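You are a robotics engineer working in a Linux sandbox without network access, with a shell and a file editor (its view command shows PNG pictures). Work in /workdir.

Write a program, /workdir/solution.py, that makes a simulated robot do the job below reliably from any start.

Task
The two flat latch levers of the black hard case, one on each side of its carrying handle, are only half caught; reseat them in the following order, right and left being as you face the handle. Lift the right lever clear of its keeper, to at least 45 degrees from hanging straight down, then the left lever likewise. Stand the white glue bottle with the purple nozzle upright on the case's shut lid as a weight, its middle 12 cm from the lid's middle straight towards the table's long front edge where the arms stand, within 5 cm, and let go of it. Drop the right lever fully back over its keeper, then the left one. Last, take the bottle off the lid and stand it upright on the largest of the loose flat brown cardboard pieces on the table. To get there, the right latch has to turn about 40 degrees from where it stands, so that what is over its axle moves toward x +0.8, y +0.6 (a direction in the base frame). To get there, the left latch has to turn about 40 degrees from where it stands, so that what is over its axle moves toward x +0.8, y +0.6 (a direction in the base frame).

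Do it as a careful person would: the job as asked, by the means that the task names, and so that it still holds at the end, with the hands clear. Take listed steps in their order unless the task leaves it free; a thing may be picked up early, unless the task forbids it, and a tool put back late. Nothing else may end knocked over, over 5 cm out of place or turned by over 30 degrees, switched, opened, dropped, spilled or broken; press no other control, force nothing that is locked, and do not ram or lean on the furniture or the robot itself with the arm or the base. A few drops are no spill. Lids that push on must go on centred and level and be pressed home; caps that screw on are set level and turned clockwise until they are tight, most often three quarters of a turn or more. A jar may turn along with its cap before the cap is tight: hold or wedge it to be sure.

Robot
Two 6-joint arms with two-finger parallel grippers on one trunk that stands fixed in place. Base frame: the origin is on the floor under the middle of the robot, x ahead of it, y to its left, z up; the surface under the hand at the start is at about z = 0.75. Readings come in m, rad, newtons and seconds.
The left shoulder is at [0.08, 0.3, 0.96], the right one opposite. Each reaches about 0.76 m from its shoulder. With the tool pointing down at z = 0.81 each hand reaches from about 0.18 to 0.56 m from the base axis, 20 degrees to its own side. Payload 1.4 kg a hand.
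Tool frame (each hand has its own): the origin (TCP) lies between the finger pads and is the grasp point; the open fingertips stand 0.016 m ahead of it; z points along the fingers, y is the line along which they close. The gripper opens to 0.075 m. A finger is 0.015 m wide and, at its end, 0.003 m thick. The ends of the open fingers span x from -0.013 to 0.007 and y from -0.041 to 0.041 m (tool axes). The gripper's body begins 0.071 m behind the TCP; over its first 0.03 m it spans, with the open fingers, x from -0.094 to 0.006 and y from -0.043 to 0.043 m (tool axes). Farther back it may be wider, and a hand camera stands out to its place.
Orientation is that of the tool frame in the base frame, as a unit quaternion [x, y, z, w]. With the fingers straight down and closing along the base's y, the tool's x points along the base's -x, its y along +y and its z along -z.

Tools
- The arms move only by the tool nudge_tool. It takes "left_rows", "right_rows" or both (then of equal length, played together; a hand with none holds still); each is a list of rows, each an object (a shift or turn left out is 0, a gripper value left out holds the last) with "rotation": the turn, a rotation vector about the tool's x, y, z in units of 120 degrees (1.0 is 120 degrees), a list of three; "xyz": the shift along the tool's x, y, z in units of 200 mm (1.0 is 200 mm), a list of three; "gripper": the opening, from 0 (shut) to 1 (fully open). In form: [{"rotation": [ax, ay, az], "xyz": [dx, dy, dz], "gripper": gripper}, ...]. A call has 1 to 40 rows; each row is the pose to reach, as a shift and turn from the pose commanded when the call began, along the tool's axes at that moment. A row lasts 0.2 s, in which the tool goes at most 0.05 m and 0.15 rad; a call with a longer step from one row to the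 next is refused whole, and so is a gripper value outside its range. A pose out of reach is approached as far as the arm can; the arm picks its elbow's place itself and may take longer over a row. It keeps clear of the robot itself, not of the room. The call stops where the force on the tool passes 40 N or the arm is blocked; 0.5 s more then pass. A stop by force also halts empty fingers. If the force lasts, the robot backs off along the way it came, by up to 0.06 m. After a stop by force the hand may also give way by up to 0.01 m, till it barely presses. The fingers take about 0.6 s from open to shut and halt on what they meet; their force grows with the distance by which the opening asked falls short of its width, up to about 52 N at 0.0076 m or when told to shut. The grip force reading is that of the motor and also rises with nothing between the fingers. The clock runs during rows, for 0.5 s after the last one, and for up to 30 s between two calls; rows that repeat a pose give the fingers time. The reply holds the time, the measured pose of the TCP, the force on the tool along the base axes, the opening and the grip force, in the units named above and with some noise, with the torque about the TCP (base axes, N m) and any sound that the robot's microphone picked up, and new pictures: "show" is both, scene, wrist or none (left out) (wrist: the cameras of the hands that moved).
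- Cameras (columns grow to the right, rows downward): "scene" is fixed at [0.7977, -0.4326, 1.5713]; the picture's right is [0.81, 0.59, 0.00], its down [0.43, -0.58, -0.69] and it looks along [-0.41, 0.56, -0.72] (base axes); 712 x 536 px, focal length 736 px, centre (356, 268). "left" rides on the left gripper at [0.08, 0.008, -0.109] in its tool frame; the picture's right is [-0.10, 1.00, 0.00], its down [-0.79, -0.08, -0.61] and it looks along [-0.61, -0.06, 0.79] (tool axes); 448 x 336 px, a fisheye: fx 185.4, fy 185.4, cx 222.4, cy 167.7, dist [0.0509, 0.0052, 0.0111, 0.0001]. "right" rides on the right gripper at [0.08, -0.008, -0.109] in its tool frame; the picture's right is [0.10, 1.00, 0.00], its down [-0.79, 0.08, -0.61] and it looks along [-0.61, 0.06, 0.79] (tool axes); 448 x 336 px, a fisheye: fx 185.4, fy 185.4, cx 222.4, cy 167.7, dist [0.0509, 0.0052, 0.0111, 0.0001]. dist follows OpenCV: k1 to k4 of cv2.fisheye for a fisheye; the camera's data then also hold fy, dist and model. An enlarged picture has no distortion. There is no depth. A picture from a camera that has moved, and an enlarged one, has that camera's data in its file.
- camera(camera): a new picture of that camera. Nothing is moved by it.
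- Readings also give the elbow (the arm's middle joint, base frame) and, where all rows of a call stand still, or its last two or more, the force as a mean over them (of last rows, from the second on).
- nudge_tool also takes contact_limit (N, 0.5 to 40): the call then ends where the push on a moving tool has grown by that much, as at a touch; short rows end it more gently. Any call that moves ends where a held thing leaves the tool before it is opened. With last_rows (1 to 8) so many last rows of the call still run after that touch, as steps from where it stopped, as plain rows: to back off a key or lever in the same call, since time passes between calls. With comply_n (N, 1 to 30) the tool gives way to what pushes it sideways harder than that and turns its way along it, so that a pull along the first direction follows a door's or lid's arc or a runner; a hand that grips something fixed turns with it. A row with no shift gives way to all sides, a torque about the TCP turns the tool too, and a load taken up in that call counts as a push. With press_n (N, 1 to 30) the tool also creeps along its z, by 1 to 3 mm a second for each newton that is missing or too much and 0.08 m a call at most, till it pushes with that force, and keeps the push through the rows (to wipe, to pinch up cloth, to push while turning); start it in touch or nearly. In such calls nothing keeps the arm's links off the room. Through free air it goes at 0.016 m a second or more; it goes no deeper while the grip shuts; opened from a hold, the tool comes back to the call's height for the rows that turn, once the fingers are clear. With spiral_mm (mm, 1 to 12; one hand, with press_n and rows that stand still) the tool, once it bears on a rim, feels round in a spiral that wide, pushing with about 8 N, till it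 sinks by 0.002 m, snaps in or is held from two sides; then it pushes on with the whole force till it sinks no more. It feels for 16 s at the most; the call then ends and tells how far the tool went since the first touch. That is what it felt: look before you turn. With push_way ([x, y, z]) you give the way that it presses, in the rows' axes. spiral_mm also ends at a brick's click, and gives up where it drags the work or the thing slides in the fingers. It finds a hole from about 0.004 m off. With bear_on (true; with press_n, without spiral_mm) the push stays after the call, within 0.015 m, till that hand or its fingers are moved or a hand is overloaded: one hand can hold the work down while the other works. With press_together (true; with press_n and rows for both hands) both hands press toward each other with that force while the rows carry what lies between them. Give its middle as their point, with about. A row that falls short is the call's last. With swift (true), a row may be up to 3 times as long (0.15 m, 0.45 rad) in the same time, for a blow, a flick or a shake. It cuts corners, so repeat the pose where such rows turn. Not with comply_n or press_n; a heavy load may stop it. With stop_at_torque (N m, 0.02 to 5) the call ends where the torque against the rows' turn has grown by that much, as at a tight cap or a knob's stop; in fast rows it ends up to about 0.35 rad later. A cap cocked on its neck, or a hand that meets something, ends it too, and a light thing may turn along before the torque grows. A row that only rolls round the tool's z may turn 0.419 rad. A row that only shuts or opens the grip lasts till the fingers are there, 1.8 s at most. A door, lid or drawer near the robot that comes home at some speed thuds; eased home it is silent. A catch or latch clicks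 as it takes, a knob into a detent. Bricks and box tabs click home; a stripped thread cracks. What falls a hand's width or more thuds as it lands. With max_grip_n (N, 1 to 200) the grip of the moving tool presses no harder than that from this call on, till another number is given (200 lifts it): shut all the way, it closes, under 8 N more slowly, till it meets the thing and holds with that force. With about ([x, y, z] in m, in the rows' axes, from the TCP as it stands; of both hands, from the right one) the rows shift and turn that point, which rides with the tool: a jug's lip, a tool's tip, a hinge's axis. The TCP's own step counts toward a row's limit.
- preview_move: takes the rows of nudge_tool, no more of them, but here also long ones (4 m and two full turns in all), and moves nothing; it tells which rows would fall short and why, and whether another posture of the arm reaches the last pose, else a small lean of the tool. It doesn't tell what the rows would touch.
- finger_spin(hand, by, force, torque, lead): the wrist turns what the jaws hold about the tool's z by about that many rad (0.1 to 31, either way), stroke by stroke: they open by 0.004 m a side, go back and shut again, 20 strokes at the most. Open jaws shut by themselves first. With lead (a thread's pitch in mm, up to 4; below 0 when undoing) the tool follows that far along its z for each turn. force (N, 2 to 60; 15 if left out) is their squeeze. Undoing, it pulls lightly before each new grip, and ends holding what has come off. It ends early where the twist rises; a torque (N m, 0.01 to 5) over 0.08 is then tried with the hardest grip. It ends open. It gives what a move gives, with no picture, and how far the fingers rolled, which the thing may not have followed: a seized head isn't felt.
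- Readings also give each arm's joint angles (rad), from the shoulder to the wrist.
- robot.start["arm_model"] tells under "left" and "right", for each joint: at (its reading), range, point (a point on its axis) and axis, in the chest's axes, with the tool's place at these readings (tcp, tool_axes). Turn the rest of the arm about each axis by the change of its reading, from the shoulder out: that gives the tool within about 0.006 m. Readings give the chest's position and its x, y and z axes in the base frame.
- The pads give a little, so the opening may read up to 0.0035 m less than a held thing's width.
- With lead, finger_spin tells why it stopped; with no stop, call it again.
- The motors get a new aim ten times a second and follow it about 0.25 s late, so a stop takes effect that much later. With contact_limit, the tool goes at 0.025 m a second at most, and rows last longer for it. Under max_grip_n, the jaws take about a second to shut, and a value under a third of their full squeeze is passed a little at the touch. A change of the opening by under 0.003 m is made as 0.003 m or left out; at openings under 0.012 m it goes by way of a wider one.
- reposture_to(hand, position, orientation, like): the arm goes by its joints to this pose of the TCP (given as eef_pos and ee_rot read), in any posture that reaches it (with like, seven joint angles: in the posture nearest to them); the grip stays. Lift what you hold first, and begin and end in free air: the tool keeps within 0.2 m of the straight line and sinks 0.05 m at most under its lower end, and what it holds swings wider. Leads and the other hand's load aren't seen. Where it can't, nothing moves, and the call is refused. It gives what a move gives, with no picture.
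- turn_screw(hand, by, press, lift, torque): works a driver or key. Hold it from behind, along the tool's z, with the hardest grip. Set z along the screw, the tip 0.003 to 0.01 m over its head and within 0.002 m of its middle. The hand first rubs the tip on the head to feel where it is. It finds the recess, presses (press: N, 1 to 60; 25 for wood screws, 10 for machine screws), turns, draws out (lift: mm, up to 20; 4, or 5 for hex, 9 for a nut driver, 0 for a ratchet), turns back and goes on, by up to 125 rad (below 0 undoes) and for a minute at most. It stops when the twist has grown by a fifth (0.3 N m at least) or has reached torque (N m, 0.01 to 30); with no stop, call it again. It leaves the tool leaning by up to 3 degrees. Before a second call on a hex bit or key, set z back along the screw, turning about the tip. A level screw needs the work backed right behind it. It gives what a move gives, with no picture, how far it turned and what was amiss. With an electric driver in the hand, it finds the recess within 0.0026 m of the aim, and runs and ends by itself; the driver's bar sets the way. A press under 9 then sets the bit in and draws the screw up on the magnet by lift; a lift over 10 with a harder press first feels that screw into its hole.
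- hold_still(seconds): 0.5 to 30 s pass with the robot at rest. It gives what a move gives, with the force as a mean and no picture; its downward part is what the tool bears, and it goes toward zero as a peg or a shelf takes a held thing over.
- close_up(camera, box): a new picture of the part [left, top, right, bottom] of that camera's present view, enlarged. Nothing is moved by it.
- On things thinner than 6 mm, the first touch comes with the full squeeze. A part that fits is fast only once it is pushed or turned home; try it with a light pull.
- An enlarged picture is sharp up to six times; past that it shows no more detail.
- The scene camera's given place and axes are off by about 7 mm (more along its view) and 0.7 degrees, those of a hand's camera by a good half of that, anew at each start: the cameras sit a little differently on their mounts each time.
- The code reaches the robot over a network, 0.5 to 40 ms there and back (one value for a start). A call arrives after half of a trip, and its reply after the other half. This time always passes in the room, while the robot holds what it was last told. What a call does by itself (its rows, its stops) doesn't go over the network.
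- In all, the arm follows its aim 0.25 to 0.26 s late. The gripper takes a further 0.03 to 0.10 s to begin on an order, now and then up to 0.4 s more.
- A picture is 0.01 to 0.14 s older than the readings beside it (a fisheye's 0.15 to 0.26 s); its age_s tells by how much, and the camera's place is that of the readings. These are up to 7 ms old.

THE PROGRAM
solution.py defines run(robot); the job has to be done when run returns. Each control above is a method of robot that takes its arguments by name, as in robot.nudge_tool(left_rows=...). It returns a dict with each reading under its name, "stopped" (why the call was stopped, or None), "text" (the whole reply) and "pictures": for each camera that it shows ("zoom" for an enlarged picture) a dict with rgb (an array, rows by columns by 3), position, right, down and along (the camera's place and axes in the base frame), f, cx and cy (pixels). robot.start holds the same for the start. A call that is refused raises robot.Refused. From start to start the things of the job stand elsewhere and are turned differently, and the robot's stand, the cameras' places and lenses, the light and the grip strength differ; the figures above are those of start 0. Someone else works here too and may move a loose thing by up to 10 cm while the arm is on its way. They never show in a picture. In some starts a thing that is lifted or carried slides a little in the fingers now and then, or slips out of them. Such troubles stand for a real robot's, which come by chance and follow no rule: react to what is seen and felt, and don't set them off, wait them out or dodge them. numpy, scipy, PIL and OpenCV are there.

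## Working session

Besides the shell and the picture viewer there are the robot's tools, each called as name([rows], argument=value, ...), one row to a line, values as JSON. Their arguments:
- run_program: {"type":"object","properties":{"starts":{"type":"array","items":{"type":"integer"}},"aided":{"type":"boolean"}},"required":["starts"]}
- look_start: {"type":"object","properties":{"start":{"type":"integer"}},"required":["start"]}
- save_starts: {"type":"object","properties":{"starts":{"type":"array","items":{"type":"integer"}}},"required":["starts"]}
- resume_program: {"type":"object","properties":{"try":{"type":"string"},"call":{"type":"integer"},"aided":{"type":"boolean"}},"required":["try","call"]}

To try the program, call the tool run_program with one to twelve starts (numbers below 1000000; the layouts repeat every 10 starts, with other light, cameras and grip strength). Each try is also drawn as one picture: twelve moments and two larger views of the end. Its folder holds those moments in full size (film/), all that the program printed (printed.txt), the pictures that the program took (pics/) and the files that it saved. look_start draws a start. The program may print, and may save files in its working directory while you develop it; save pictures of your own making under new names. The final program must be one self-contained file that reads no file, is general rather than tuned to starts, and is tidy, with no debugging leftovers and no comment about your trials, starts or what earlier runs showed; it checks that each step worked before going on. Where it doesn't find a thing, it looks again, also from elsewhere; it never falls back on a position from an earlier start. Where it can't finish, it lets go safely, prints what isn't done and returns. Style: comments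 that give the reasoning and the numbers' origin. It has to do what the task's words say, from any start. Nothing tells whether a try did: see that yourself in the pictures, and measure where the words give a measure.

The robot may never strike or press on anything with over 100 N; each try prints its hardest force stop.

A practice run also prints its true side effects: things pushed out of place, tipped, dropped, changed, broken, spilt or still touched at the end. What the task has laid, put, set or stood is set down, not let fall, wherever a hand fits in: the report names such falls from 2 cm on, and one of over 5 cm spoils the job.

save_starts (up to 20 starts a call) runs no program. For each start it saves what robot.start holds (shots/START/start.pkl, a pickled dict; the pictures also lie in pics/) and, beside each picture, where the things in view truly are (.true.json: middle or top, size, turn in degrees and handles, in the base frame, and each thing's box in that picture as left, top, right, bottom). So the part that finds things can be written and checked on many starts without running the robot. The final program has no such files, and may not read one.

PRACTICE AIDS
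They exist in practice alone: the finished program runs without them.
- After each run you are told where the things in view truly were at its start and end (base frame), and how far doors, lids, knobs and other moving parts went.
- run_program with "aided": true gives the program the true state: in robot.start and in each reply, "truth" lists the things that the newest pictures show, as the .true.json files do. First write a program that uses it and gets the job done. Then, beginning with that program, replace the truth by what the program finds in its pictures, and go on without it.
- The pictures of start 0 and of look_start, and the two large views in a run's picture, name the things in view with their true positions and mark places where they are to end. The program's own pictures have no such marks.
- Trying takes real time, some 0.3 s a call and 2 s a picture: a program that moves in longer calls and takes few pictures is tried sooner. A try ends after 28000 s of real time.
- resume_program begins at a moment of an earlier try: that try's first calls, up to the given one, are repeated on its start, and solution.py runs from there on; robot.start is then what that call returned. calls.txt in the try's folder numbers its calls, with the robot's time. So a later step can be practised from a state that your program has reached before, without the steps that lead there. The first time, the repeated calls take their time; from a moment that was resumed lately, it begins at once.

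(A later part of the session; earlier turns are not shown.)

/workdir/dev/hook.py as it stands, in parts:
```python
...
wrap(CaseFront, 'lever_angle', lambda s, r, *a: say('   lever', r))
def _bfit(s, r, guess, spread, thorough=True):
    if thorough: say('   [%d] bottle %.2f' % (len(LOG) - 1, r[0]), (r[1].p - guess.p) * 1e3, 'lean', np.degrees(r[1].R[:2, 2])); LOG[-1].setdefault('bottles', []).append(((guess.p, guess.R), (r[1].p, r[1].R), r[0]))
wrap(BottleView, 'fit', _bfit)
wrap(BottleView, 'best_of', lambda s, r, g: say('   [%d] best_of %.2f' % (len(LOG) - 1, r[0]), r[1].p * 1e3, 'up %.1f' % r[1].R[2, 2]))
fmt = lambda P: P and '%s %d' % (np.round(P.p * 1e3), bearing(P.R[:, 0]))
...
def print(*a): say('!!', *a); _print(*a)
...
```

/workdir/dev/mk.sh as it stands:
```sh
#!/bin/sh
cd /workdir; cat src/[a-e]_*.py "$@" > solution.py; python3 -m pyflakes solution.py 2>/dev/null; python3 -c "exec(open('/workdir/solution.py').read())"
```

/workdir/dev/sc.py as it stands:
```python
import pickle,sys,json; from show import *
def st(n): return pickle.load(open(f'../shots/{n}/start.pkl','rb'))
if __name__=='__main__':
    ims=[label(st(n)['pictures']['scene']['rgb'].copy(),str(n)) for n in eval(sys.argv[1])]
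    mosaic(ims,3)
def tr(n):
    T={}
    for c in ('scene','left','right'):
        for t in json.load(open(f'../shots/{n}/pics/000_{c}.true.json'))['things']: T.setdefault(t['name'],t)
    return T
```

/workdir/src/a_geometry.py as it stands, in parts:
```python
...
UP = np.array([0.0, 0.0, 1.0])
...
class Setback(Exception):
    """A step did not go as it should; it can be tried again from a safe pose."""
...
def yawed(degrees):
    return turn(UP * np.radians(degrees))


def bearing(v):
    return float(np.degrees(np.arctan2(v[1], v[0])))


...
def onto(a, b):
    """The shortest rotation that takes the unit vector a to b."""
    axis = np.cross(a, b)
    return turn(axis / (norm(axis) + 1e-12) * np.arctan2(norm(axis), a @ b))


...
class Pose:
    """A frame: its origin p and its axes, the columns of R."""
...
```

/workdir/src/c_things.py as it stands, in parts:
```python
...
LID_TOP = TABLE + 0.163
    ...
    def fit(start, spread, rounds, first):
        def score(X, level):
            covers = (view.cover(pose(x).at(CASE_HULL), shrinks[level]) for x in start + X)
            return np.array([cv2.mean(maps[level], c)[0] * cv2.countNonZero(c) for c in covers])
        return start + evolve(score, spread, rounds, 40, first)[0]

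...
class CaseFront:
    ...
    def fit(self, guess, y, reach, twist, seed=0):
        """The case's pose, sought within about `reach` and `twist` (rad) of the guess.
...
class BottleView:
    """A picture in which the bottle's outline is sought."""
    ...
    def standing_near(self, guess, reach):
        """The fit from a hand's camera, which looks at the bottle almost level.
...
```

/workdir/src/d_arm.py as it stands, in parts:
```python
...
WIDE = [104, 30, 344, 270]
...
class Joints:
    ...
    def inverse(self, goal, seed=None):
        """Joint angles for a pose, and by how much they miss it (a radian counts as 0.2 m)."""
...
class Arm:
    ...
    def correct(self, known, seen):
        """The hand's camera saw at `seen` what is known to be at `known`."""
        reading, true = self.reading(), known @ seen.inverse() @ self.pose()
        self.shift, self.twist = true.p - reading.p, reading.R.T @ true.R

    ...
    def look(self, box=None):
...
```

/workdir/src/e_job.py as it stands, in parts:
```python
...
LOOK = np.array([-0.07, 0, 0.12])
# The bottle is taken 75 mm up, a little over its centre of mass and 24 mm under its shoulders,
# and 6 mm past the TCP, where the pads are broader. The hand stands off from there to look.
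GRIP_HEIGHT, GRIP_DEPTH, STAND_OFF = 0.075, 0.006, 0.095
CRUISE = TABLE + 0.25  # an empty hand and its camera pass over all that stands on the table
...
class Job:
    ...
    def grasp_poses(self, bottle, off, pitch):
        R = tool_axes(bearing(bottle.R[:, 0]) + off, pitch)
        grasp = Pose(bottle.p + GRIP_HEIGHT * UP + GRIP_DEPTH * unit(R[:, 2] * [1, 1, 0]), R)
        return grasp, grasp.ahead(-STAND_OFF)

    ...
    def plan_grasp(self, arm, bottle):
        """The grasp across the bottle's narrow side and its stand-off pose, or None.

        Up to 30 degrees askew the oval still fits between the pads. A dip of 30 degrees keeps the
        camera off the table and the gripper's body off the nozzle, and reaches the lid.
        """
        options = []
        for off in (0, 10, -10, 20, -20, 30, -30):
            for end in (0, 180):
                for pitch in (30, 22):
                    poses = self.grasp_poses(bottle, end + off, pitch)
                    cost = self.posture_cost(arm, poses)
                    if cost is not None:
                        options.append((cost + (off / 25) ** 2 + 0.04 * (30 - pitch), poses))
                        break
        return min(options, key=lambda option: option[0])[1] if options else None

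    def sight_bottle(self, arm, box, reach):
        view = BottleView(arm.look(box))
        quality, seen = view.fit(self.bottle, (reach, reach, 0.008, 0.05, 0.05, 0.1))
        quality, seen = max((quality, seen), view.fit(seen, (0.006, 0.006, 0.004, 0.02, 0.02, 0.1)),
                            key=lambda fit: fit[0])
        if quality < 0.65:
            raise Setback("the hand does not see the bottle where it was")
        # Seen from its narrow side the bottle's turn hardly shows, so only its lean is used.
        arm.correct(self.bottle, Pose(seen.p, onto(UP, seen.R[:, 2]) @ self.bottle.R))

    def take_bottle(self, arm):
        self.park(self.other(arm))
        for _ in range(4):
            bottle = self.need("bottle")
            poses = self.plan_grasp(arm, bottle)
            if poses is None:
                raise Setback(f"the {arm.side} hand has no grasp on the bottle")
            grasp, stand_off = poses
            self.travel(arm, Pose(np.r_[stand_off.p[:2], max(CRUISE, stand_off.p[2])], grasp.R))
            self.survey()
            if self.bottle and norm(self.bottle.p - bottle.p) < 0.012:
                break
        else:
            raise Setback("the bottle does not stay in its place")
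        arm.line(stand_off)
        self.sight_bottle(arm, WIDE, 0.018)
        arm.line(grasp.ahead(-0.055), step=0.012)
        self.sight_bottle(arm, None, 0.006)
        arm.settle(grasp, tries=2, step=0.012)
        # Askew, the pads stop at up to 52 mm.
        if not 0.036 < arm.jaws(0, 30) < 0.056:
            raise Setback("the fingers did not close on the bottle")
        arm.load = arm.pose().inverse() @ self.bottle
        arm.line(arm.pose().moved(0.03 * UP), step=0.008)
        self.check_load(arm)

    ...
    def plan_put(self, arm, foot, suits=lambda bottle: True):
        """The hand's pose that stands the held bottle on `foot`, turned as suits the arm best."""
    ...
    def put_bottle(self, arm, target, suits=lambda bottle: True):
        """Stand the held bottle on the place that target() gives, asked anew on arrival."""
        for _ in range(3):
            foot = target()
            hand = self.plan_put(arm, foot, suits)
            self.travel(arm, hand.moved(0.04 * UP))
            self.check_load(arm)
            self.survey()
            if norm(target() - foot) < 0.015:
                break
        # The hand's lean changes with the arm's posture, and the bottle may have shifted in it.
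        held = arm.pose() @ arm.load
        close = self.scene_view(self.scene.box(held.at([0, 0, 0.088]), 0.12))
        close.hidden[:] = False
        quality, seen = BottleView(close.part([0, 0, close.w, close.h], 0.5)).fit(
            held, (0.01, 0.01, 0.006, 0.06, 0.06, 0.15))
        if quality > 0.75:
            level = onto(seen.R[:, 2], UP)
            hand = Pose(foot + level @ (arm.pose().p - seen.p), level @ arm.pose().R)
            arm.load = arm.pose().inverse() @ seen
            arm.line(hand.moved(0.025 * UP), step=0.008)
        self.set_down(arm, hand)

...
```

View /workdir/view/a.png

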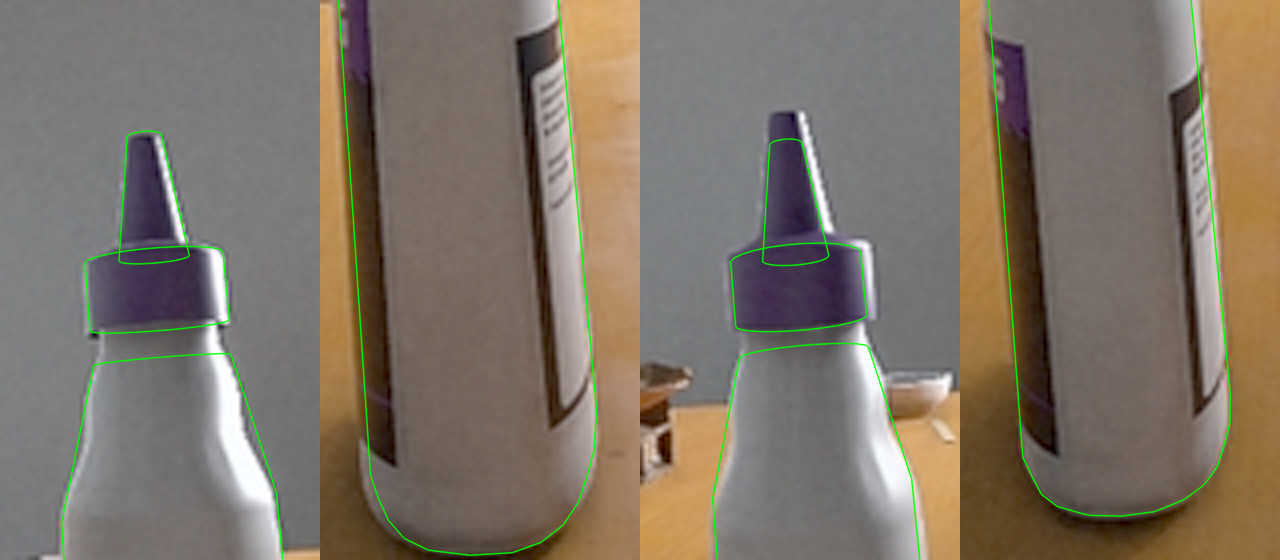

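```bash
cd /workdir; python3 - <<'EOF'
p='src/e_job.py'; s=open(p).read()
a=s.index('    def sight_bottle('); b=s.index('    def take_bottle(')
s=s[:a]+'''    def sight_bottle(self, arm, reach):
        quality, seen = BottleView(arm.look()).standing_near(self.bottle, reach)
        if quality < 0.6:
            raise Setback("the hand does not see the bottle where it was")
        # Seen from its narrow side the bottle's turn hardly shows, so only its lean is used.
        arm.correct(self.bottle, Pose(seen.p, onto(UP, seen.R[:, 2]) @ self.bottle.R))

'''+s[b:]
s=s.replace('self.sight_bottle(arm, WIDE, 0.018)','self.sight_bottle(arm, 0.018)').replace('self.sight_bottle(arm, None, 0.006)','self.sight_bottle(arm, 0.006)')
s=s.replace('''.fit(
            held, (0.01, 0.01, 0.006, 0.06, 0.06, 0.15))''','''.fit(
            held, 0.01, 0.06, 0.03)''')
s=s.replace('''# The bottle is taken 75 mm up, a little over its centre of mass and 24 mm under its shoulders,
# and 6 mm past the TCP, where the pads are broader. The hand stands off from there to look.
GRIP_HEIGHT, GRIP_DEPTH, STAND_OFF = 0.075, 0.006, 0.095''','''# The bottle is taken 78 mm up, a little over its centre of mass and 21 mm under its shoulders,
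# and 4 mm past the TCP, where the pads are broader. The hand stands off from there to look.
GRIP_HEIGHT, GRIP_DEPTH, STAND_OFF = 0.078, 0.004, 0.095''')
s=s.replace('''        Up to 30 degrees askew the oval still fits between the pads. A dip of 30 degrees keeps the
        camera off the table and the gripper's body off the nozzle, and reaches the lid.''','''        Up to 30 degrees askew the oval still fits between the pads. A dip of 25 degrees keeps the
        camera 30 mm off the table and the gripper's body 25 mm off the nozzle.''')
s=s.replace('for pitch in (30, 22):','for pitch in (25, 19):').replace('0.04 * (30 - pitch)','0.05 * (25 - pitch)')
open(p,'w').write(s)
p='dev/hook.py'; s=open(p).read()
s=s.replace('def _bfit(s, r, guess, spread, thorough=True):','def _bfit(s, r, guess, shift, lean, tip, thorough=True):')
open(p,'w').write(s)
EOF
cd dev; cat > t15.py <<'EOF'
from lg import *
from sc import st,tr
class Rb: pass
rb=Rb(); rb.start=st(0); J=Job(rb); J.case=Pose([.6285,.0435,.75],yawed(35)); arm=J.arms['left']
b=Pose([.47,-.08,.75],yawed(-90))
for pitch in (25,19):
    g,_=J.grasp_poses(b,0,pitch); arm.load=g.inverse()@b
    print('put pitch',pitch)
    for x in np.arange(.58,.19,-.04):
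        row=''
        for y in np.arange(.32,-.2,-.04):
            try: h=J.plan_put(arm,np.array([x,y,.753])); row+='%5d'%bearing(h.R[:,2])
            except Setback: row+='    .'
        print('%.2f'%x,row)
    for sh in ((0,0),(.05,.05),(0,-.05)):
        J.case=Pose([.6285+sh[0],.0435+sh[1],.75],yawed(35))
        try: h=J.plan_put(arm,np.array([.65+sh[0],.14+sh[1],LID_TOP])); print(sh,bearing(h.R[:,2]))
        except Setback: print(sh,'none')
    J.case=Pose([.6285,.0435,.75],yawed(35))
EOF
time python3 t15.py
```

```text
put pitch 25
0.58   -19  -50    .    .    .    .    .    .   29  -19  -30  -40  -40
0.54     0  -40    .    .    .    .    .    .    0  -40  -40  -40  -40
0.50     0    0  -50  -19    .    .   40   29  -30  -40  -40  -40  -50
0.46    29  -30  -40  -40    0  -19    0  -30  -40  -40  -40  -50  -50
0.42    40  -40   29  -50   10    0  -30  -40  -40  -40  -50  -50  -50
0.38   -40   40  -50   20  -59   10    0  -10  -40  -50  -50  -50  -59
0.34   -40   40   29  -59  -69  -69    0  -10  -19  -50  -50  -59  -59
0.30     .    .    .   20   10   10  -80  -10  -19  -80  -59  -59  -59
0.26     .    .    .    .    .    0    0  -90  -19  -30  -59  -59  -69
0.22     .    .    .    .    .    .  -10  -10 -100  -30  -40  -69  -69
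(0, 0) -19.999999999999993
(0.05, 0.05) -10.000000000000004
(0, -0.05) -19.999999999999993
put pitch 19
0.58     0  -50    .    .    .    .    .    .   20  -30  -40  -40  -40
0.54     0  -30    .    .    .    .    .    .  -10  -40  -40  -40  -40
0.50     0    0  -40  -19    .    .   40   20  -30  -40  -40  -40  -50
0.46    29  -30   20  -40    0  -19  -10  -30  -40  -40  -40  -50  -50
0.42    40  -40   29  -50   10    0  -10  -40  -40  -40  -50  -50  -50
0.38    50  -50  -59  -59  -59   10    0  -10  -40  -50  -50  -50  -59
0.34     .    .   29  -59   20   10    0  -10  -19  -50  -50  -59  -59
0.30     .    .    .    .   10   10  -90  -10  -19  -80  -59  -59  -59
0.26     .    .    .    .    .    .  -90  -10  -19  -90  -59  -59  -69
0.22     .    .    .    .    .    .    .  -10  -19  -30  -40  -69  -69
(0, 0) 10.0
(0.05, 0.05) 10.0
(0, -0.05) 10.0
real	0m22.059s
user	0m22.154s
sys	0m0.036s
```

```bash
cd /workdir; dev/mk.sh dev/hook.py; cd dev; python3 - <<'EOF'
from sc import tr
for n in range(10): T=tr(n); print(n,T['cardboard sheet']['centre'][:2],T['cardboard sheet']['yaw'],T['glue bottle']['centre'][:2],T['glue bottle']['yaw'])
EOF
cat > tr.sh <<'EOF'
#!/bin/sh
# tr.sh run from-pattern [count]
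sed -n "/$2/,\$p" /workdir/runs/$1/trace.txt | head -${3:-70} | sed 's/nose \[[^]]*\] //; s/  */ /g; s/\[ /[/g' | cut -c1-150
EOF
chmod +x tr.sh
```

```text
0 [0.305, 0.034] 157.0 [0.47, -0.139] -101.0
1 [0.37, 0.197] -70.0 [0.513, -0.086] -48.0
2 [0.36, 0.166] -25.0 [0.478, -0.051] -91.0
3 [0.407, 0.131] -1.0 [0.466, -0.081] 88.0
4 [0.377, 0.081] -127.0 [0.47, -0.12] -90.0
5 [0.321, -0.047] -54.0 [0.463, -0.164] -168.0
6 [0.288, 0.067] -136.0 [0.47, -0.12] -90.0
7 [0.336, 0.129] 157.0 [0.463, -0.125] -83.0
8 [0.304, 0.049] -38.0 [0.472, -0.147] 87.0
9 [0.4, 0.072] -56.0 [0.463, -0.113] 84.0
```

run_program(starts=[3], aided=true)

```text
start 3: the program crashed; ended at 92 s after 58 calls; force stops 0; side effects: none; picture: runs/015_start3/film.png
truly, at the start (base frame, m): right latch middle [0.686, -0.058, 0.86], turned to 19.6 degrees (shut 0.0, open 70.0); left latch middle [0.553, 0.132, 0.86], turned to 19.6 degrees (shut 0.0, open 70.0); glue bottle middle [0.466, -0.081, 0.837], turned 88.0 degrees; case lid middle [0.769, 0.142, 0.898], turned to 0.4 degrees (shut 0.0, open 112.0); cardboard sheet middle [0.407, 0.131, 0.751], turned -1.0 degrees; pencil middle [0.48, 0.34, 0.754], turned -70.0 degrees; cardboard offcut middle [0.471, 0.521, 0.751], turned -130.0 degrees; pen pot middle [0.61, 0.46, 0.799], turned -90.0 degrees; cardboard offcut middle [0.391, 0.619, 0.751], turned -65.0 degrees; carrying handle middle [0.627, 0.042, 0.793], turned to 0.0 degrees (shut 0.0, open 90.0); wooden ball middle [0.724, -0.192, 0.778], turned -90.0 degrees; eraser middle [0.515, 0.635, 0.756], turned -105.0 degrees; mug middle [0.63, 0.62, 0.797], turned 40.0 degrees; case computer middle [0.771, 0.143, 0.806], turned -55.0 degrees; wooden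 ball middle [0.805, -0.407, 0.86], turned 89.0 degrees; craft stick middle [0.495, -0.7, 0.751], turned -78.0 degrees
truly, at the end (base frame, m): right latch middle [0.677, -0.065, 0.876], turned to 69.9 degrees (shut 0.0, open 70.0); left latch middle [0.545, 0.127, 0.871], turned to 55.8 degrees (shut 0.0, open 70.0); glue bottle middle [0.466, -0.081, 0.837], turned 88.0 degrees; case lid middle [0.769, 0.142, 0.898], turned to 0.5 degrees (shut 0.0, open 112.0); cardboard sheet middle [0.407, 0.131, 0.751], turned -1.0 degrees; carrying handle middle [0.627, 0.042, 0.793], turned to 0.0 degrees (shut 0.0, open 90.0); wooden ball middle [0.724, -0.192, 0.778], turned -90.0 degrees; case computer middle [0.771, 0.143, 0.806], turned -55.0 degrees; pencil middle [0.48, 0.34, 0.754], turned -70.0 degrees; craft stick middle [0.495, -0.7, 0.751], turned -78.0 degrees; short white jumper wire middle [0.891, -0.072, 0.798]; short black jumper wire middle [0.893, -0.07, 0.81]; breadboard middle [0.878, -0.092, 0.762], turned -123.0 degrees
truly, parts that move: right latch turns from 0 (shut) to 70 (open) degrees: 19.6 at the start, 19.5 to 70 on the way, 69.9 at the end; left latch turns from 0 (shut) to 70 (open) degrees: 19.6 at the start, 19.3 to 55.8 on the way, 55.8 at the end; case lid turns from 0 (shut) to 112 (open) degrees: 0.4 at the start, 0.4 to 0.5 on the way, 0.5 at the end; carrying handle turns from 0 (shut) to 90 (open) degrees: 0 at the start, 0 to 0 on the way, 0 at the end
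Traceback (most recent call last):
  File "solution.py", line 1573, in run
    try: MAIN(J_[0])
         ~~~~^^^^^^^
  File "solution.py", line 1496, in do
    step()
    ~~~~^^
  File "solution.py", line 1446, in stand_on_lid
    self.stand_bottle(target, lambda foot: norm(foot - target()) < 0.03)
    ~~~~~~~~~~~~~~~~~^^^^^^^^^^^^^^^^^^^^^^^^^^^^^^^^^^^^^^^^^^^^^^^^^^^
  File "solution.py", line 1541, in g
    say('>>', name, *[getattr(x, 'side', x) for x in a if isinstance(x, (str, Arm))], 't', R_[0].time, 'call', R_[0].n); return f(self, *a, **k)
                                                                                                                                ~^^^^^^^^^^^^^^^
  File "solution.py", line 1433, in stand_bottle
    self.take_bottle(arm)
    ~~~~~~~~~~~~~~~~^^^^^
  File "solution.py", line 1541, in g
    say('>>', name, *[getattr(x, 'side', x) for x in a if isinstance(x, (str, Arm))], 't', R_[0].time, 'call', R_[0].n); return f(self, *a, **k)
                                                                                                                                ~^^^^^^^^^^^^^^^
  File "solution.py", line 1320, in take_bottle
    self.sight_bottle(arm, 0.018)
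    ~~~~~~~~~~~~~~~~~^^^^^^^^^^^^
  File "solution.py", line 1299, in sight_bottle
    quality, seen = BottleView(arm.look()).standing_near(self.bottle, reach)
                    ~~~~~~~~~~~~~~~~~~~~~~~~~~~~~~~~~~~~^^^^^^^^^^^^^^^^^^^^
  File "solution.py", line 587, in standing_near
    _, best = self.best_of([first.moved(ray * d) for d in np.arange(-8, 9) * 0.005], 0.03)
              ~~~~~~~~~~~~^^^^^^^^^^^^^^^^^^^^^^^^^^^^^^^^^^^^^^^^^^^^^^^^^^^^^^^^^^^^^^^^
  File "solution.py", line 1536, in g
    finally: after(self, r, *a, **k)
             ~~~~~^^^^^^^^^^^^^^^^^^
TypeError: <lambda>() takes 3 positional arguments but 4 were given
```

```bash
cd /workdir; sed -i "s/lambda s, r, g: say('   \[%d\] best_of/lambda s, r, *g: say('   [%d] best_of/" dev/hook.py; dev/mk.sh dev/hook.py; sed -n '/lift_lever right/,/lift_lever left/p' runs/015_start3/trace.txt | sed 's/ p \[[^]]*\]//; s/  */ /g; s/\[ /[/g' | cut -c1-120 | grep -v survey
```

```text
>> lift_lever right t 10.7 call 8
 l #9 t 17.5 nose [-55.1 600.3 236.2] lag [1.7 2.1 -0. ] F [1.5, 0.6, 0.8] w 0.075 0.1 
 r #11 t 23.3 nose [-67.2 -116.4 246.7] lag [-2. -3.9 0.4] F [-7.3, -1.9, -1.4] w 0.075 0.1 
 r #13 t 25.6 nose [-68.7 -117.4 116.5] lag [0.4 -0.2 7.1] F [2.3, 1.0, 1.7] w 0.075 0.1 
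 [7] front 0.60 [11.9 6.3 -10.6]
 bias right [-41.9 -1.8 11.4] [-0.8 -0. -0.4]
 lever 24
 r #15 t 27.6 nose [-34.4 -116.7 96.3] lag [-0.7 -1.9 7.9] F [-9.5, -3.8, 2.1] w 0.05 0.0 
 r #16 t 28.3 nose [-31.9 -117.4 94.4] lag [-0.1 -1.3 6.9] F [-8.3, -2.1, 1.3] w 0.05 0.0 
 [8] front 0.64 [0.4 5.2 3.2]
 bias right [-42.2 -7.1 7.9] [-1. -0.3 -0.5]
 lever 22
 r #18 t 30.6 nose [-14.2 -117. 94.2] lag [1.5 -1. 5.9] F [-7.2, -2.1, 1.3] w 0.05 0.1 
 TRUTH [19.5, 19.6, 0.4] [0.466, -0.081, 0.837] 88.0 0 [0.407, 0.131, 0.751] [0.769, 0.142, 0.898]
 r #19 t 33.4 nose [-13.9 -115.4 94.4] lag [0.8 0.5 6.1] F [-4.3, -0.5, 0.7] w 0.0281 6.9 
 TRUTH [37.3, 19.6, 0.4] [0.466, -0.081, 0.837] 88.0 0 [0.407, 0.131, 0.751] [0.769, 0.142, 0.898]
 r #20 t 34.7 nose [-24.5 -118. 102.5] lag [-1.2 -0. -15.3] F [9.3, 2.9, -2.8] w 0.0281 6.7 
 TRUTH [57.5, 19.6, 0.5] [0.466, -0.081, 0.837] 88.0 0 [0.407, 0.131, 0.751] [0.769, 0.142, 0.899]
 r #21 t 36.0 nose [-32.5 -118.3 113.9] lag [-4.9 -2.4 -25.9] F [10.3, 4.1, -5.5] w 0.0281 6.4 
 felt 59.8
 TRUTH [57.9, 19.6, 0.5] [0.466, -0.081, 0.837] 88.0 0 [0.407, 0.131, 0.751] [0.769, 0.142, 0.898]
 r #22 t 36.7 nose [-32.5 -116.9 112.8] lag [-0.8 1.2 -1.1] F [-2.4, -1.1, 0.4] w 0.0281 6.2 
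 r #23 t 37.6 nose [-32.6 -117.4 113. ] lag [-0.6 0.7 -0.9] F [-5.2, -0.1, -0.9] w 0.0451 0.0 
 r #24 t 38.5 nose [-67.2 -113.2 115.2] lag [-2.1 3. -7.2] F [9.8, 2.9, -2.5] w 0.0451 0.0 
 r #25 t 40.3 nose [-67.4 -111.9 114.1] lag [-3. 4. -8.2] F [-0.3, 0.7, -0.1] w 0.075 0.1 
 [9] front 0.62 [-1.9 -4.3 -1.2]
 bias right [-40.5 -2.2 9.6] [-0.6 0.1 -0.3]
 lever 46
 r #27 t 42.2 nose [-45.5 -115.4 105.8] lag [-1.8 1.4 3.2] F [-8.1, -1.9, 0.8] w 0.0507 0.0 
 [10] front 0.62 [3.1 0.5 1.9]
 bias right [-43.6 -2.4 8. ] [-0.4 0.4 -0.2]
 lever 58
 r #29 t 44.4 nose [-27.6 -115.9 106.2] lag [0.6 0. 6.2] F [-6.8, -2.8, 0.6] w 0.05 0.0 
 TRUTH [57.9, 19.6, 0.4] [0.466, -0.081, 0.837] 88.0 0 [0.407, 0.131, 0.751] [0.769, 0.142, 0.898]
 r #30 t 47.2 nose [-27.8 -112.6 105.1] lag [-1.3 2.5 5.2] F [-5.6, -2.0, 1.6] w 0.0281 6.3 
 TRUTH [70.0, 19.6, 0.5] [0.466, -0.081, 0.837] 88.0 0 [0.407, 0.131, 0.751] [0.769, 0.142, 0.899]
 r #31 t 48.6 nose [-32. -113.8 115.2] lag [-2.1 -0.2 -17.7] F [5.1, 2.2, -3.3] w 0.0281 6.7 
 felt 62.1
 r #32 t 49.3 nose [-31.8 -112.3 114.4] lag [-0.7 1.3 -0.8] F [4.0, 1.4, -1.3] w 0.0281 6.4 
 TRUTH [70.0, 19.6, 0.5] [0.466, -0.081, 0.837] 88.0 0 [0.407, 0.131, 0.751] [0.769, 0.142, 0.898]
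 r #33 t 50.2 nose [-32. -112.8 114.2] lag [-0.6 0.8 -1. ] F [2.7, 0.6, 0.2] w 0.0451 0.0 
 r #34 t 51.1 nose [-67.9 -115.5 114.7] lag [-1.5 0.8 -7.7] F [7.3, 2.3, -1.7] w 0.0451 0.2 
 r #35 t 52.9 nose [-68.3 -114.2 113.5] lag [-2.5 1.6 -8.8] F [-0.3, -0.9, -1.0] w 0.075 0.0 
 [11] front 0.61 [-2.5 -0.7 -2.2]
 bias right [-40.9 -2.2 10.2] [-0.7 0.3 -0.4]
 lever 70
>> lift_lever left t 52.9 call 36
```

run_program(starts=[3], aided=true)

```text
start 3: the program ran to its end; ended at 223 s after 136 calls; force stops 0; side effects: none; picture: runs/016_start3/film.png
truly, at the start (base frame, m): right latch middle [0.686, -0.058, 0.86], turned to 19.6 degrees (shut 0.0, open 70.0); left latch middle [0.553, 0.132, 0.86], turned to 19.6 degrees (shut 0.0, open 70.0); glue bottle middle [0.466, -0.081, 0.837], turned 88.0 degrees; case lid middle [0.769, 0.142, 0.898], turned to 0.4 degrees (shut 0.0, open 112.0); cardboard sheet middle [0.407, 0.131, 0.751], turned -1.0 degrees; pencil middle [0.48, 0.34, 0.754], turned -70.0 degrees; cardboard offcut middle [0.471, 0.521, 0.751], turned -130.0 degrees; pen pot middle [0.61, 0.46, 0.799], turned -90.0 degrees; cardboard offcut middle [0.391, 0.619, 0.751], turned -65.0 degrees; carrying handle middle [0.627, 0.042, 0.793], turned to 0.0 degrees (shut 0.0, open 90.0); wooden ball middle [0.724, -0.192, 0.778], turned -90.0 degrees; eraser middle [0.515, 0.635, 0.756], turned -105.0 degrees; mug middle [0.63, 0.62, 0.797], turned 40.0 degrees; case computer middle [0.771, 0.143, 0.806], turned -55.0 degrees; wooden ball middle [0.805, -0.407, 0.86], turned 89.0 degrees; craft stick middle [0.495, -0.7, 0.751], turned -78.0 degrees
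truly, at the end (base frame, m): right latch middle [0.693, -0.054, 0.856], turned to -0.0 degrees (shut 0.0, open 70.0); left latch middle [0.559, 0.137, 0.856], turned to -0.0 degrees (shut 0.0, open 70.0); glue bottle middle [0.409, 0.137, 0.84], turned 114.0 degrees; case lid middle [0.769, 0.142, 0.898], turned to 0.2 degrees (shut 0.0, open 112.0); cardboard sheet middle [0.407, 0.131, 0.751], turned -1.0 degrees; cardboard offcut middle [0.391, 0.619, 0.751], turned -65.0 degrees; cardboard offcut middle [0.471, 0.521, 0.751], turned -130.0 degrees; pencil middle [0.48, 0.34, 0.754], turned -70.0 degrees; eraser middle [0.515, 0.635, 0.756], turned -105.0 degrees; craft stick middle [0.495, -0.7, 0.751], turned -78.0 degrees; pen pot middle [0.61, 0.46, 0.799], turned -90.0 degrees; mug middle [0.63, 0.62, 0.797], turned 40.0 degrees
truly, parts that move: right latch turns from 0 (shut) to 70 (open) degrees: 19.6 at the start, -0 to 70 on the way, -0 at the end; left latch turns from 0 (shut) to 70 (open) degrees: 19.6 at the start, -0 to 57.1 on the way, -0 at the end; case lid turns from 0 (shut) to 112 (open) degrees: 0.4 at the start, 0.1 to 0.5 on the way, 0.2 at the end; carrying handle turns from 0 (shut) to 90 (open) degrees: 0 at the start, 0 to 0 on the way, -0 at the end
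The job is done.
```

```bash
cd /workdir; dev/tr.sh 016_start3 '>> stand_bottle' 200 | grep -v 'survey' | sed 's/ \[0.407, 0.131, 0.751\] \[0.769, 0.142, 0.89.\]//; s/ t [0-9.]* / /'; grep -n "lever \|felt" runs/016_start3/trace.txt | tr '\n' ' '
```

```text
>> stand_bottle call 56
>> take_bottle left call 57
 l #58 p [436. -1. 999.] lag [-0.6 0.1 1.6] F [-4.2, 0.7, -1.9] w 0.075 0.0 
 l #60 p [433. 0. 867.] lag [-0.8 0.7 6.3] F [0.2, 0.2, 3.5] w 0.075 0.0 
 [19] bottle 0.75 [-5.5 3.7 -10.2] lean [-0.1 -0. ]
 [19] best_of 0.75 [439.5 -79.7 739.6] up 1.0
 [19] bottle 0.74 [0.6 -0.9 -0. ] lean [-0.2 -0. ]
 bias left [-24.3 1.2 7.9] [0.3 2.3 -3.5]
 l #62 p [440. -36. 852.] lag [-1.3 3.2 3.4] F [-4.6, 2.5, 2.6] w 0.075 0.0 
 [20] bottle 0.67 [-1.6 -4.4 2.7] lean [0. 0.]
 [20] best_of 0.67 [442.7 -89.1 753. ] up 1.0
 [20] bottle 0.64 [1. -0.4 0.3] lean [-0.1 -0. ]
 bias left [-22.7 7.4 4.6] [0.4 2.3 -3.6]
 l #64 p [444. -85. 828.] lag [-3. 4.3 3.1] F [-5.6, 4.6, 2.6] w 0.075 0.0 
 l #65 p [445. -87. 829.] lag [-2.9 3.9 3.5] F [-3.0, 3.7, 2.5] w 0.075 0.1 
 TRUTH [69.9, 57.1, 0.4] [0.467, -0.081, 0.838] 88.0 0
 l #66 p [447. -88. 828.] lag [-1.6 3.1 3.3] F [-3.2, 2.3, 1.2] w 0.0417 28.7 
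 TRUTH [69.9, 57.1, 0.4] [0.466, -0.08, 0.866] 88.0 0
 l #67 p [447. -85. 858.] lag [-7.4 9.2 -28. ] F [1.4, -1.8, -5.8] w 0.0415 28.2 
>> put_bottle left call 67
 TRUTH [69.9, 57.1, 0.4] [0.634, 0.14, 1.041] 154.0 0
 l #68 p [622. 144. 1032.] lag [-8.6 1.7 -23. ] F [-8.6, 1.8, -3.9] w 0.041 30.1 
 [22] bottle 0.93 [-4.9 -4.5 2.3] lean [1. -0.6]
 TRUTH [69.9, 57.1, 0.4] [0.637, 0.144, 1.021] 155.0 1
 l #71 p [625. 147. 1012.] lag [-8.3 2.3 -20.6] F [1.7, -0.2, 0.7] w 0.041 30.3 
>> set_down left call 71
 TRUTH [69.9, 57.1, 0.4] [0.637, 0.144, 0.999] 155.0 1
 l #72 p [624. 146. 990.] lag [-9. 1.9 -15.9] F [0.2, -0.4, -1.5] w 0.041 29.9 
 TRUTH [69.9, 57.1, 0.3] [0.638, 0.143, 0.998] 155.0 0
 l #73 p [625. 146. 988.] lag [-0.9 -0. 13.4] F [-2.1, 0.1, 1.9] w 0.041 30.4 
 l #74 p [625. 146. 988.] lag [-0.2 -0.5 0.7] F [1.4, -0.3, 0.3] w 0.041 29.6 
 l #75 p [625. 146. 988.] lag [-0.2 -0.6 0.6] F [0.0, -0.3, 1.0] w 0.075 0.1 
 l #76 p [544. 174. 1027.] lag [3.5 -1.6 -0.5] F [4.8, -1.2, -0.2] w 0.075 0.2 
 l #77 p [216. 507. 1008.] lag [0.3 -1.4 2.3] F [0.9, 1.2, 1.0] w 0.075 0.0 
 [23] best_of 1.09 [616.9 142.4 913.3] up 1.0
 [24] best_of 1.11 [616.7 144.3 911.7] up 1.0
>> shut_lever right call 79
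 r #81 p [597. -98. 1006.] lag [1.4 -3. 10.3] F [4.8, 1.1, 3.5] w 0.075 0.1 
 r #83 p [596. -99. 875.] lag [1.3 0.9 9. ] F [4.3, 1.3, 1.6] w 0.075 0.0 
 [27] front 0.62 [0.3 2.7 -0.5]
 bias right [-39.4 -4.6 9.9] [-1.1 -0.3 -0.6]
 lever 68
 r #85 p [595. -102. 873.] lag [1.1 -0.2 6.7] F [-0.7, 0.5, 1.1] w 0.0 0.3 
 r #86 p [601. -94. 899.] lag [-0.9 -2.7 -16.2] F [-4.1, -0.5, -2.1] w 0.0 0.0 
 r #87 p [625. -81. 902.] lag [2.2 -2.4 8.1] F [-7.4, -2.9, 1.2] w 0.0 0.0 
 r #88 p [623. -79. 897.] lag [4.1 -3. 4.4] F [0.1, 0.1, 0.1] w 0.0 0.0 
 TRUTH [9.5, 57.0, 0.3] [0.638, 0.143, 0.998] 155.0 0
 r #89 p [639. -71. 852.] lag [0.6 -2.7 4.5] F [-11.9, -3.8, 1.3] w 0.0 0.0 
 TRUTH [7.0, 57.0, 0.3] [0.638, 0.143, 0.998] 155.0 0
 r #90 p [638. -68. 842.] lag [-3.3 -8.2 -2.2] F [-10.7, -5.8, 0.2] w 0.0 0.0 
 r #91 p [629. -76. 903.] lag [-1.2 0.1 -14.5] F [0.1, -0.2, -2.3] w 0.0 0.0 
 r #92 p [648. -60. 909.] lag [-1.4 0.4 5.6] F [-10.5, -3.6, -0.7] w 0.0 0.0 
 r #93 p [652. -61. 912.] lag [-0.8 1.3 7.2] F [-14.4, -4.2, -0.8] w 0.0 0.2 
 TRUTH [-0.0, 57.0, 0.1] [0.638, 0.143, 0.997] 155.0 0
 r #94 p [650. -61. 899.] lag [17.7 6.5 50. ] F [3.6, 0.7, 6.9] w 0.0 0.0 ['heard: click']
 TRUTH [-0.0, 57.0, 0.2] [0.638, 0.143, 0.997] 155.0 0
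 r #95 p [647. -63. 903.] lag [-2.8 -2.9 -19.1] F [-2.3, -0.9, -2.8] w 0.0 0.0 
 r #96 p [627. -77. 854.] lag [1.1 0.8 10.3] F [-0.2, 0.3, 2.3] w 0.0 0.1 
 r #97 p [642. -65. 848.] lag [-2. -4.8 0.3] F [-9.3, -4.3, 1.5] w 0.0 0.0 
 r #98 p [596. -98. 871.] lag [-0.5 0.5 -7.9] F [8.9, 3.6, -2.3] w 0.0 0.0 
 r #99 p [595. -98. 870.] lag [-1.2 1.2 -8.7] F [-0.9, 0.0, 0.2] w 0.075 0.1 
 [28] front 0.61 [0.8 -0.9 0.3]
 bias right [-39.1 -5.9 8.5] [-2.5 -1.1 -1.4]
 lever 8
>> shut_lever left call 100
 r #101 p [200. -506. 1008.] lag [2.7 -1.2 -0.4] F [1.4, -0.4, 1.3] w 0.075 0.0 
 l #103 p [465. 92. 1004.] lag [1.3 -0.8 5.8] F [-1.3, 1.0, 2.4] w 0.075 0.1 
 l #105 p [463. 95. 873.] lag [0.4 -0.6 4.7] F [-1.8, 0.8, 1.7] w 0.075 0.0 
 [31] front 0.69 [9.8 6.8 5.5]
 bias left [-32.7 0.5 -1.9] [0.3 1.7 -3.4]
 lever 54
 l #107 p [452. 90. 865.] lag [-0.6 0.8 2.8] F [-1.6, 2.4, -0.6] w 0.0 0.1 
 l #108 p [469. 99. 904.] lag [-2. 2.1 -8.2] F [0.0, 0.6, -2.8] w 0.0 0.0 
 l #109 p [490. 113. 898.] lag [-2.8 2.6 2.9] F [-5.8, 3.2, 0.4] w 0.0 0.1 
 TRUTH [-0.0, 7.9, 0.2] [0.638, 0.143, 0.997] 155.0 0
 l #110 p [506. 121. 853.] lag [-2.3 -0.4 4.1] F [-2.8, -0.2, 1.7] w 0.0 0.0 
 TRUTH [-0.0, -0.0, 0.2] [0.638, 0.143, 0.997] 155.0 0
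 l #111 p [508. 127. 847.] lag [-6.4 -5.2 1.5] F [-5.5, -0.1, 3.0] w 0.0 0.0 ['heard: click']
 l #112 p [465. 92. 874.] lag [-0.9 0.6 -8.3] F [-0.2, 3.1, -2.0] w 0.0 0.0 
 l #113 p [465. 93. 875.] lag [-0.6 1.5 -7.1] F [1.3, -0.9, -2.2] w 0.075 0.1 
 [32] front 0.71 [-0.9 -2.1 0.4]
 bias left [-31.5 2.5 -1.9] [0.1 2. -3.4]
 lever 10
>> stand_bottle call 114
>> take_bottle left call 115
 l #116 p [539. 169. 1029.] lag [-4.1 1. -1.7] F [-4.3, -0.2, -0.5] w 0.075 0.1 
 l #118 p [539. 168. 1031.] lag [-1.6 1. -3.4] F [3.1, -1.9, -0.3] w 0.075 0.1 
 [35] bottle 0.80 [-8.2 4.2 -9.6] lean [-0.3 -0.8]
 [35] best_of 0.76 [608.4 147.3 904. ] up 1.0
 [35] bottle 0.79 [1.7 -1.9 -0.1] lean [-0.1 -0.4]
 bias left [-23.5 0.6 7.1] [0.3 2. -3.8]
 l #120 p [572. 158. 1014.] lag [-5.4 2.3 0.8] F [-7.9, 2.0, -1.2] w 0.075 0.1 
 [36] bottle 0.76 [1.7 -3.7 -0. ] lean [0.1 0.2]
 [36] best_of 0.78 [618.3 140.5 912.8] up 1.0
 [36] bottle 0.73 [1.3 -1.8 1.2] lean [0.1 0.3]
 bias left [-25.5 3.9 6.2] [0.1 2. -3.5]
 l #122 p [621. 143. 992.] lag [-1.4 2.6 4.9] F [-3.9, 1.4, 0.6] w 0.075 0.2 
 TRUTH [-0.0, -0.0, 0.2] [0.638, 0.144, 0.998] 156.0 0
 l #123 p [621. 142. 992.] lag [-1.4 1.6 5. ] F [-3.2, 1.0, 1.4] w 0.041 28.4 
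 TRUTH [-0.0, -0.0, 0.2] [0.636, 0.144, 1.02] 156.0 1
 l #124 p [619. 142. 1017.] lag [-6.8 1.5 -41.5] F [-0.7, 0.6, -4.7] w 0.041 28.8 
>> put_bottle left call 124
 TRUTH [-0.0, -0.0, 0.2] [0.398, 0.139, 0.877] 114.0 1
 l #125 p [379. 134. 870.] lag [-7. 3.5 -9.5] F [-0.9, 0.6, 1.8] w 0.041 28.3 
 [38] bottle 0.87 [-7. -0.7 0.7] lean [2.6 0.8]
 TRUTH [-0.0, -0.0, 0.2] [0.402, 0.139, 0.86] 115.0 1
 l #128 p [383. 134. 853.] lag [-8.2 3.8 -10.6] F [-1.1, 1.2, 1.1] w 0.041 28.7 
>> set_down left call 128
 TRUTH [-0.0, -0.0, 0.2] [0.405, 0.137, 0.841] 114.0 2
 l #129 p [385. 131. 834.] lag [-3.7 2.2 -3. ] F [-2.6, 0.8, 3.6] w 0.041 28.6 
 TRUTH [-0.0, -0.0, 0.2] [0.407, 0.135, 0.841] 114.0 2
 l #130 p [387. 130. 834.] lag [-0.5 -1.8 9.1] F [-4.2, 1.8, 7.5] w 0.041 28.3 
 l #131 p [387. 130. 834.] lag [-0.1 -0.2 0.5] F [0.4, 0.7, 1.1] w 0.041 28.2 
 TRUTH [-0.0, -0.0, 0.2] [0.409, 0.137, 0.84] 114.0 0
 l #132 p [387. 130. 834.] lag [0. 0. 0.5] F [0.5, 0.0, 1.6] w 0.075 0.0 
 l #133 p [342. 204. 873.] lag [2.6 0.1 0. ] F [3.3, -2.0, -2.3] w 0.075 0.0 
 l #134 p [214. 504. 1005.] lag [0.4 -1.2 -1. ] F [-0.3, -2.3, -2.2] w 0.075 0.1 
 [39] best_of 1.04 [382.9 138.7 751.7] up 1.0
 [40] best_of 1.05 [383.8 138.9 751.8] up 1.0
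!! The job is done.
11:   lever 24 12:>> lift_lever right t 10.3 call 8 20:   lever 24 26:   lever 22 35:   felt 62.4 47:   lever 46 51:   lever 58 57:   felt 62.0 69:   lever 68 70:>> lift_lever left t 54.2 call 38 78:   lever 24 83:   lever 24 91:   felt 63.3 100:   lever 56 141:>> shut_lever right t 123.0 call 79 148:   lever 68 170:   lever 8 171:>> shut_lever left t 155.9 call 100 179:   lever 54 191:   lever 10 
```

```bash
cd /workdir; cat > dev/sm.py <<'EOF'
import sys,re,glob,ast
import numpy as np
for d in sorted(glob.glob('/workdir/runs/%s_*'%sys.argv[1]),key=lambda d:int(d.split('start')[-1])):
    try: T=open(d+'/trace.txt').read().splitlines()
    except Exception: print(d,'no trace'); continue
    fr=[float(m.group(1)) for l in T if (m:=re.search(r'\] front ([\d.]+)',l))]
    bo=[]
    for i,l in enumerate(T):
        if 'bias' in l and (m:=re.search(r'\] bottle ([\d.]+)',T[i-1])): bo.append(m.group(1)[1:])
    hv=[m.group(1) for i,l in enumerate(T[:-1]) if (m:=re.search(r'\] bottle ([\d.]+)',l)) and 'bias' not in T[i+1] and 'best_of' not in T[i+1]]
    tru=[]; marks=[]
    for l in T:
        if 'TRUTH' in l:
            x=l.split('TRUTH')[1]; m=re.match(r' (\[.*?\]) (\[.*?\]|None) (\S+) (\S+) (\[.*?\]|None) (\[.*?\]|None)',x)
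            tru.append([ast.literal_eval(g) for g in m.groups()])
        if l.startswith('>> shut_lever right') and tru and not marks: marks=tru[-1]
    steps=''.join({'lift_lever':'L','shut_lever':'S','take_bottle':'t','put_bottle':'p','clear_way':'C','withdraw':'W','stand_up':'U','relay':'C'}.get(l.split()[1],'')+(l.split()[2][0] if l.split()[1] in('take_bottle',) else '') for l in T if l.startswith('>>'))
    lev=[l.split()[-1] for l in T if l.startswith('   lever')]
    print(d.split('/')[-1],steps,'front min %.2f'%min(fr or [0]),'bottle',','.join(bo),'hover',','.join(hv),'lev',','.join(lev))
    if marks and marks[1] and marks[5]:
        print('    up',marks[0][:2],'lid miss %.0f mm'%(1e3*np.hypot(marks[1][0]-marks[5][0]+.12,marks[1][1]-marks[5][1])),'max tilt',max(t[3] or 0 for t in tru),'end',tru[-1][0],'sheet miss %.0f mm'%(1e3*np.hypot(*(np.array(tru[-1][1][:2])-tru[-1][4][:2]))),'sheets',len({tuple(t[4] or ()) for t in tru}))
    for l in T:
        if l.startswith('!!') and 'is done' not in l: print('   ',l[:170])
EOF
python3 dev/sm.py 016
```

```text
016_start3 LLtlpSStlp front min 0.57 bottle .74,.64,.79,.73 hover 0.93,0.87 lev 24,24,22,46,58,68,24,24,56,68,8,54,10
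    up [69.9, 57.1] lid miss 11 mm max tilt 2 end [-0.0, -0.0, 0.2] sheet miss 6 mm sheets 1
```

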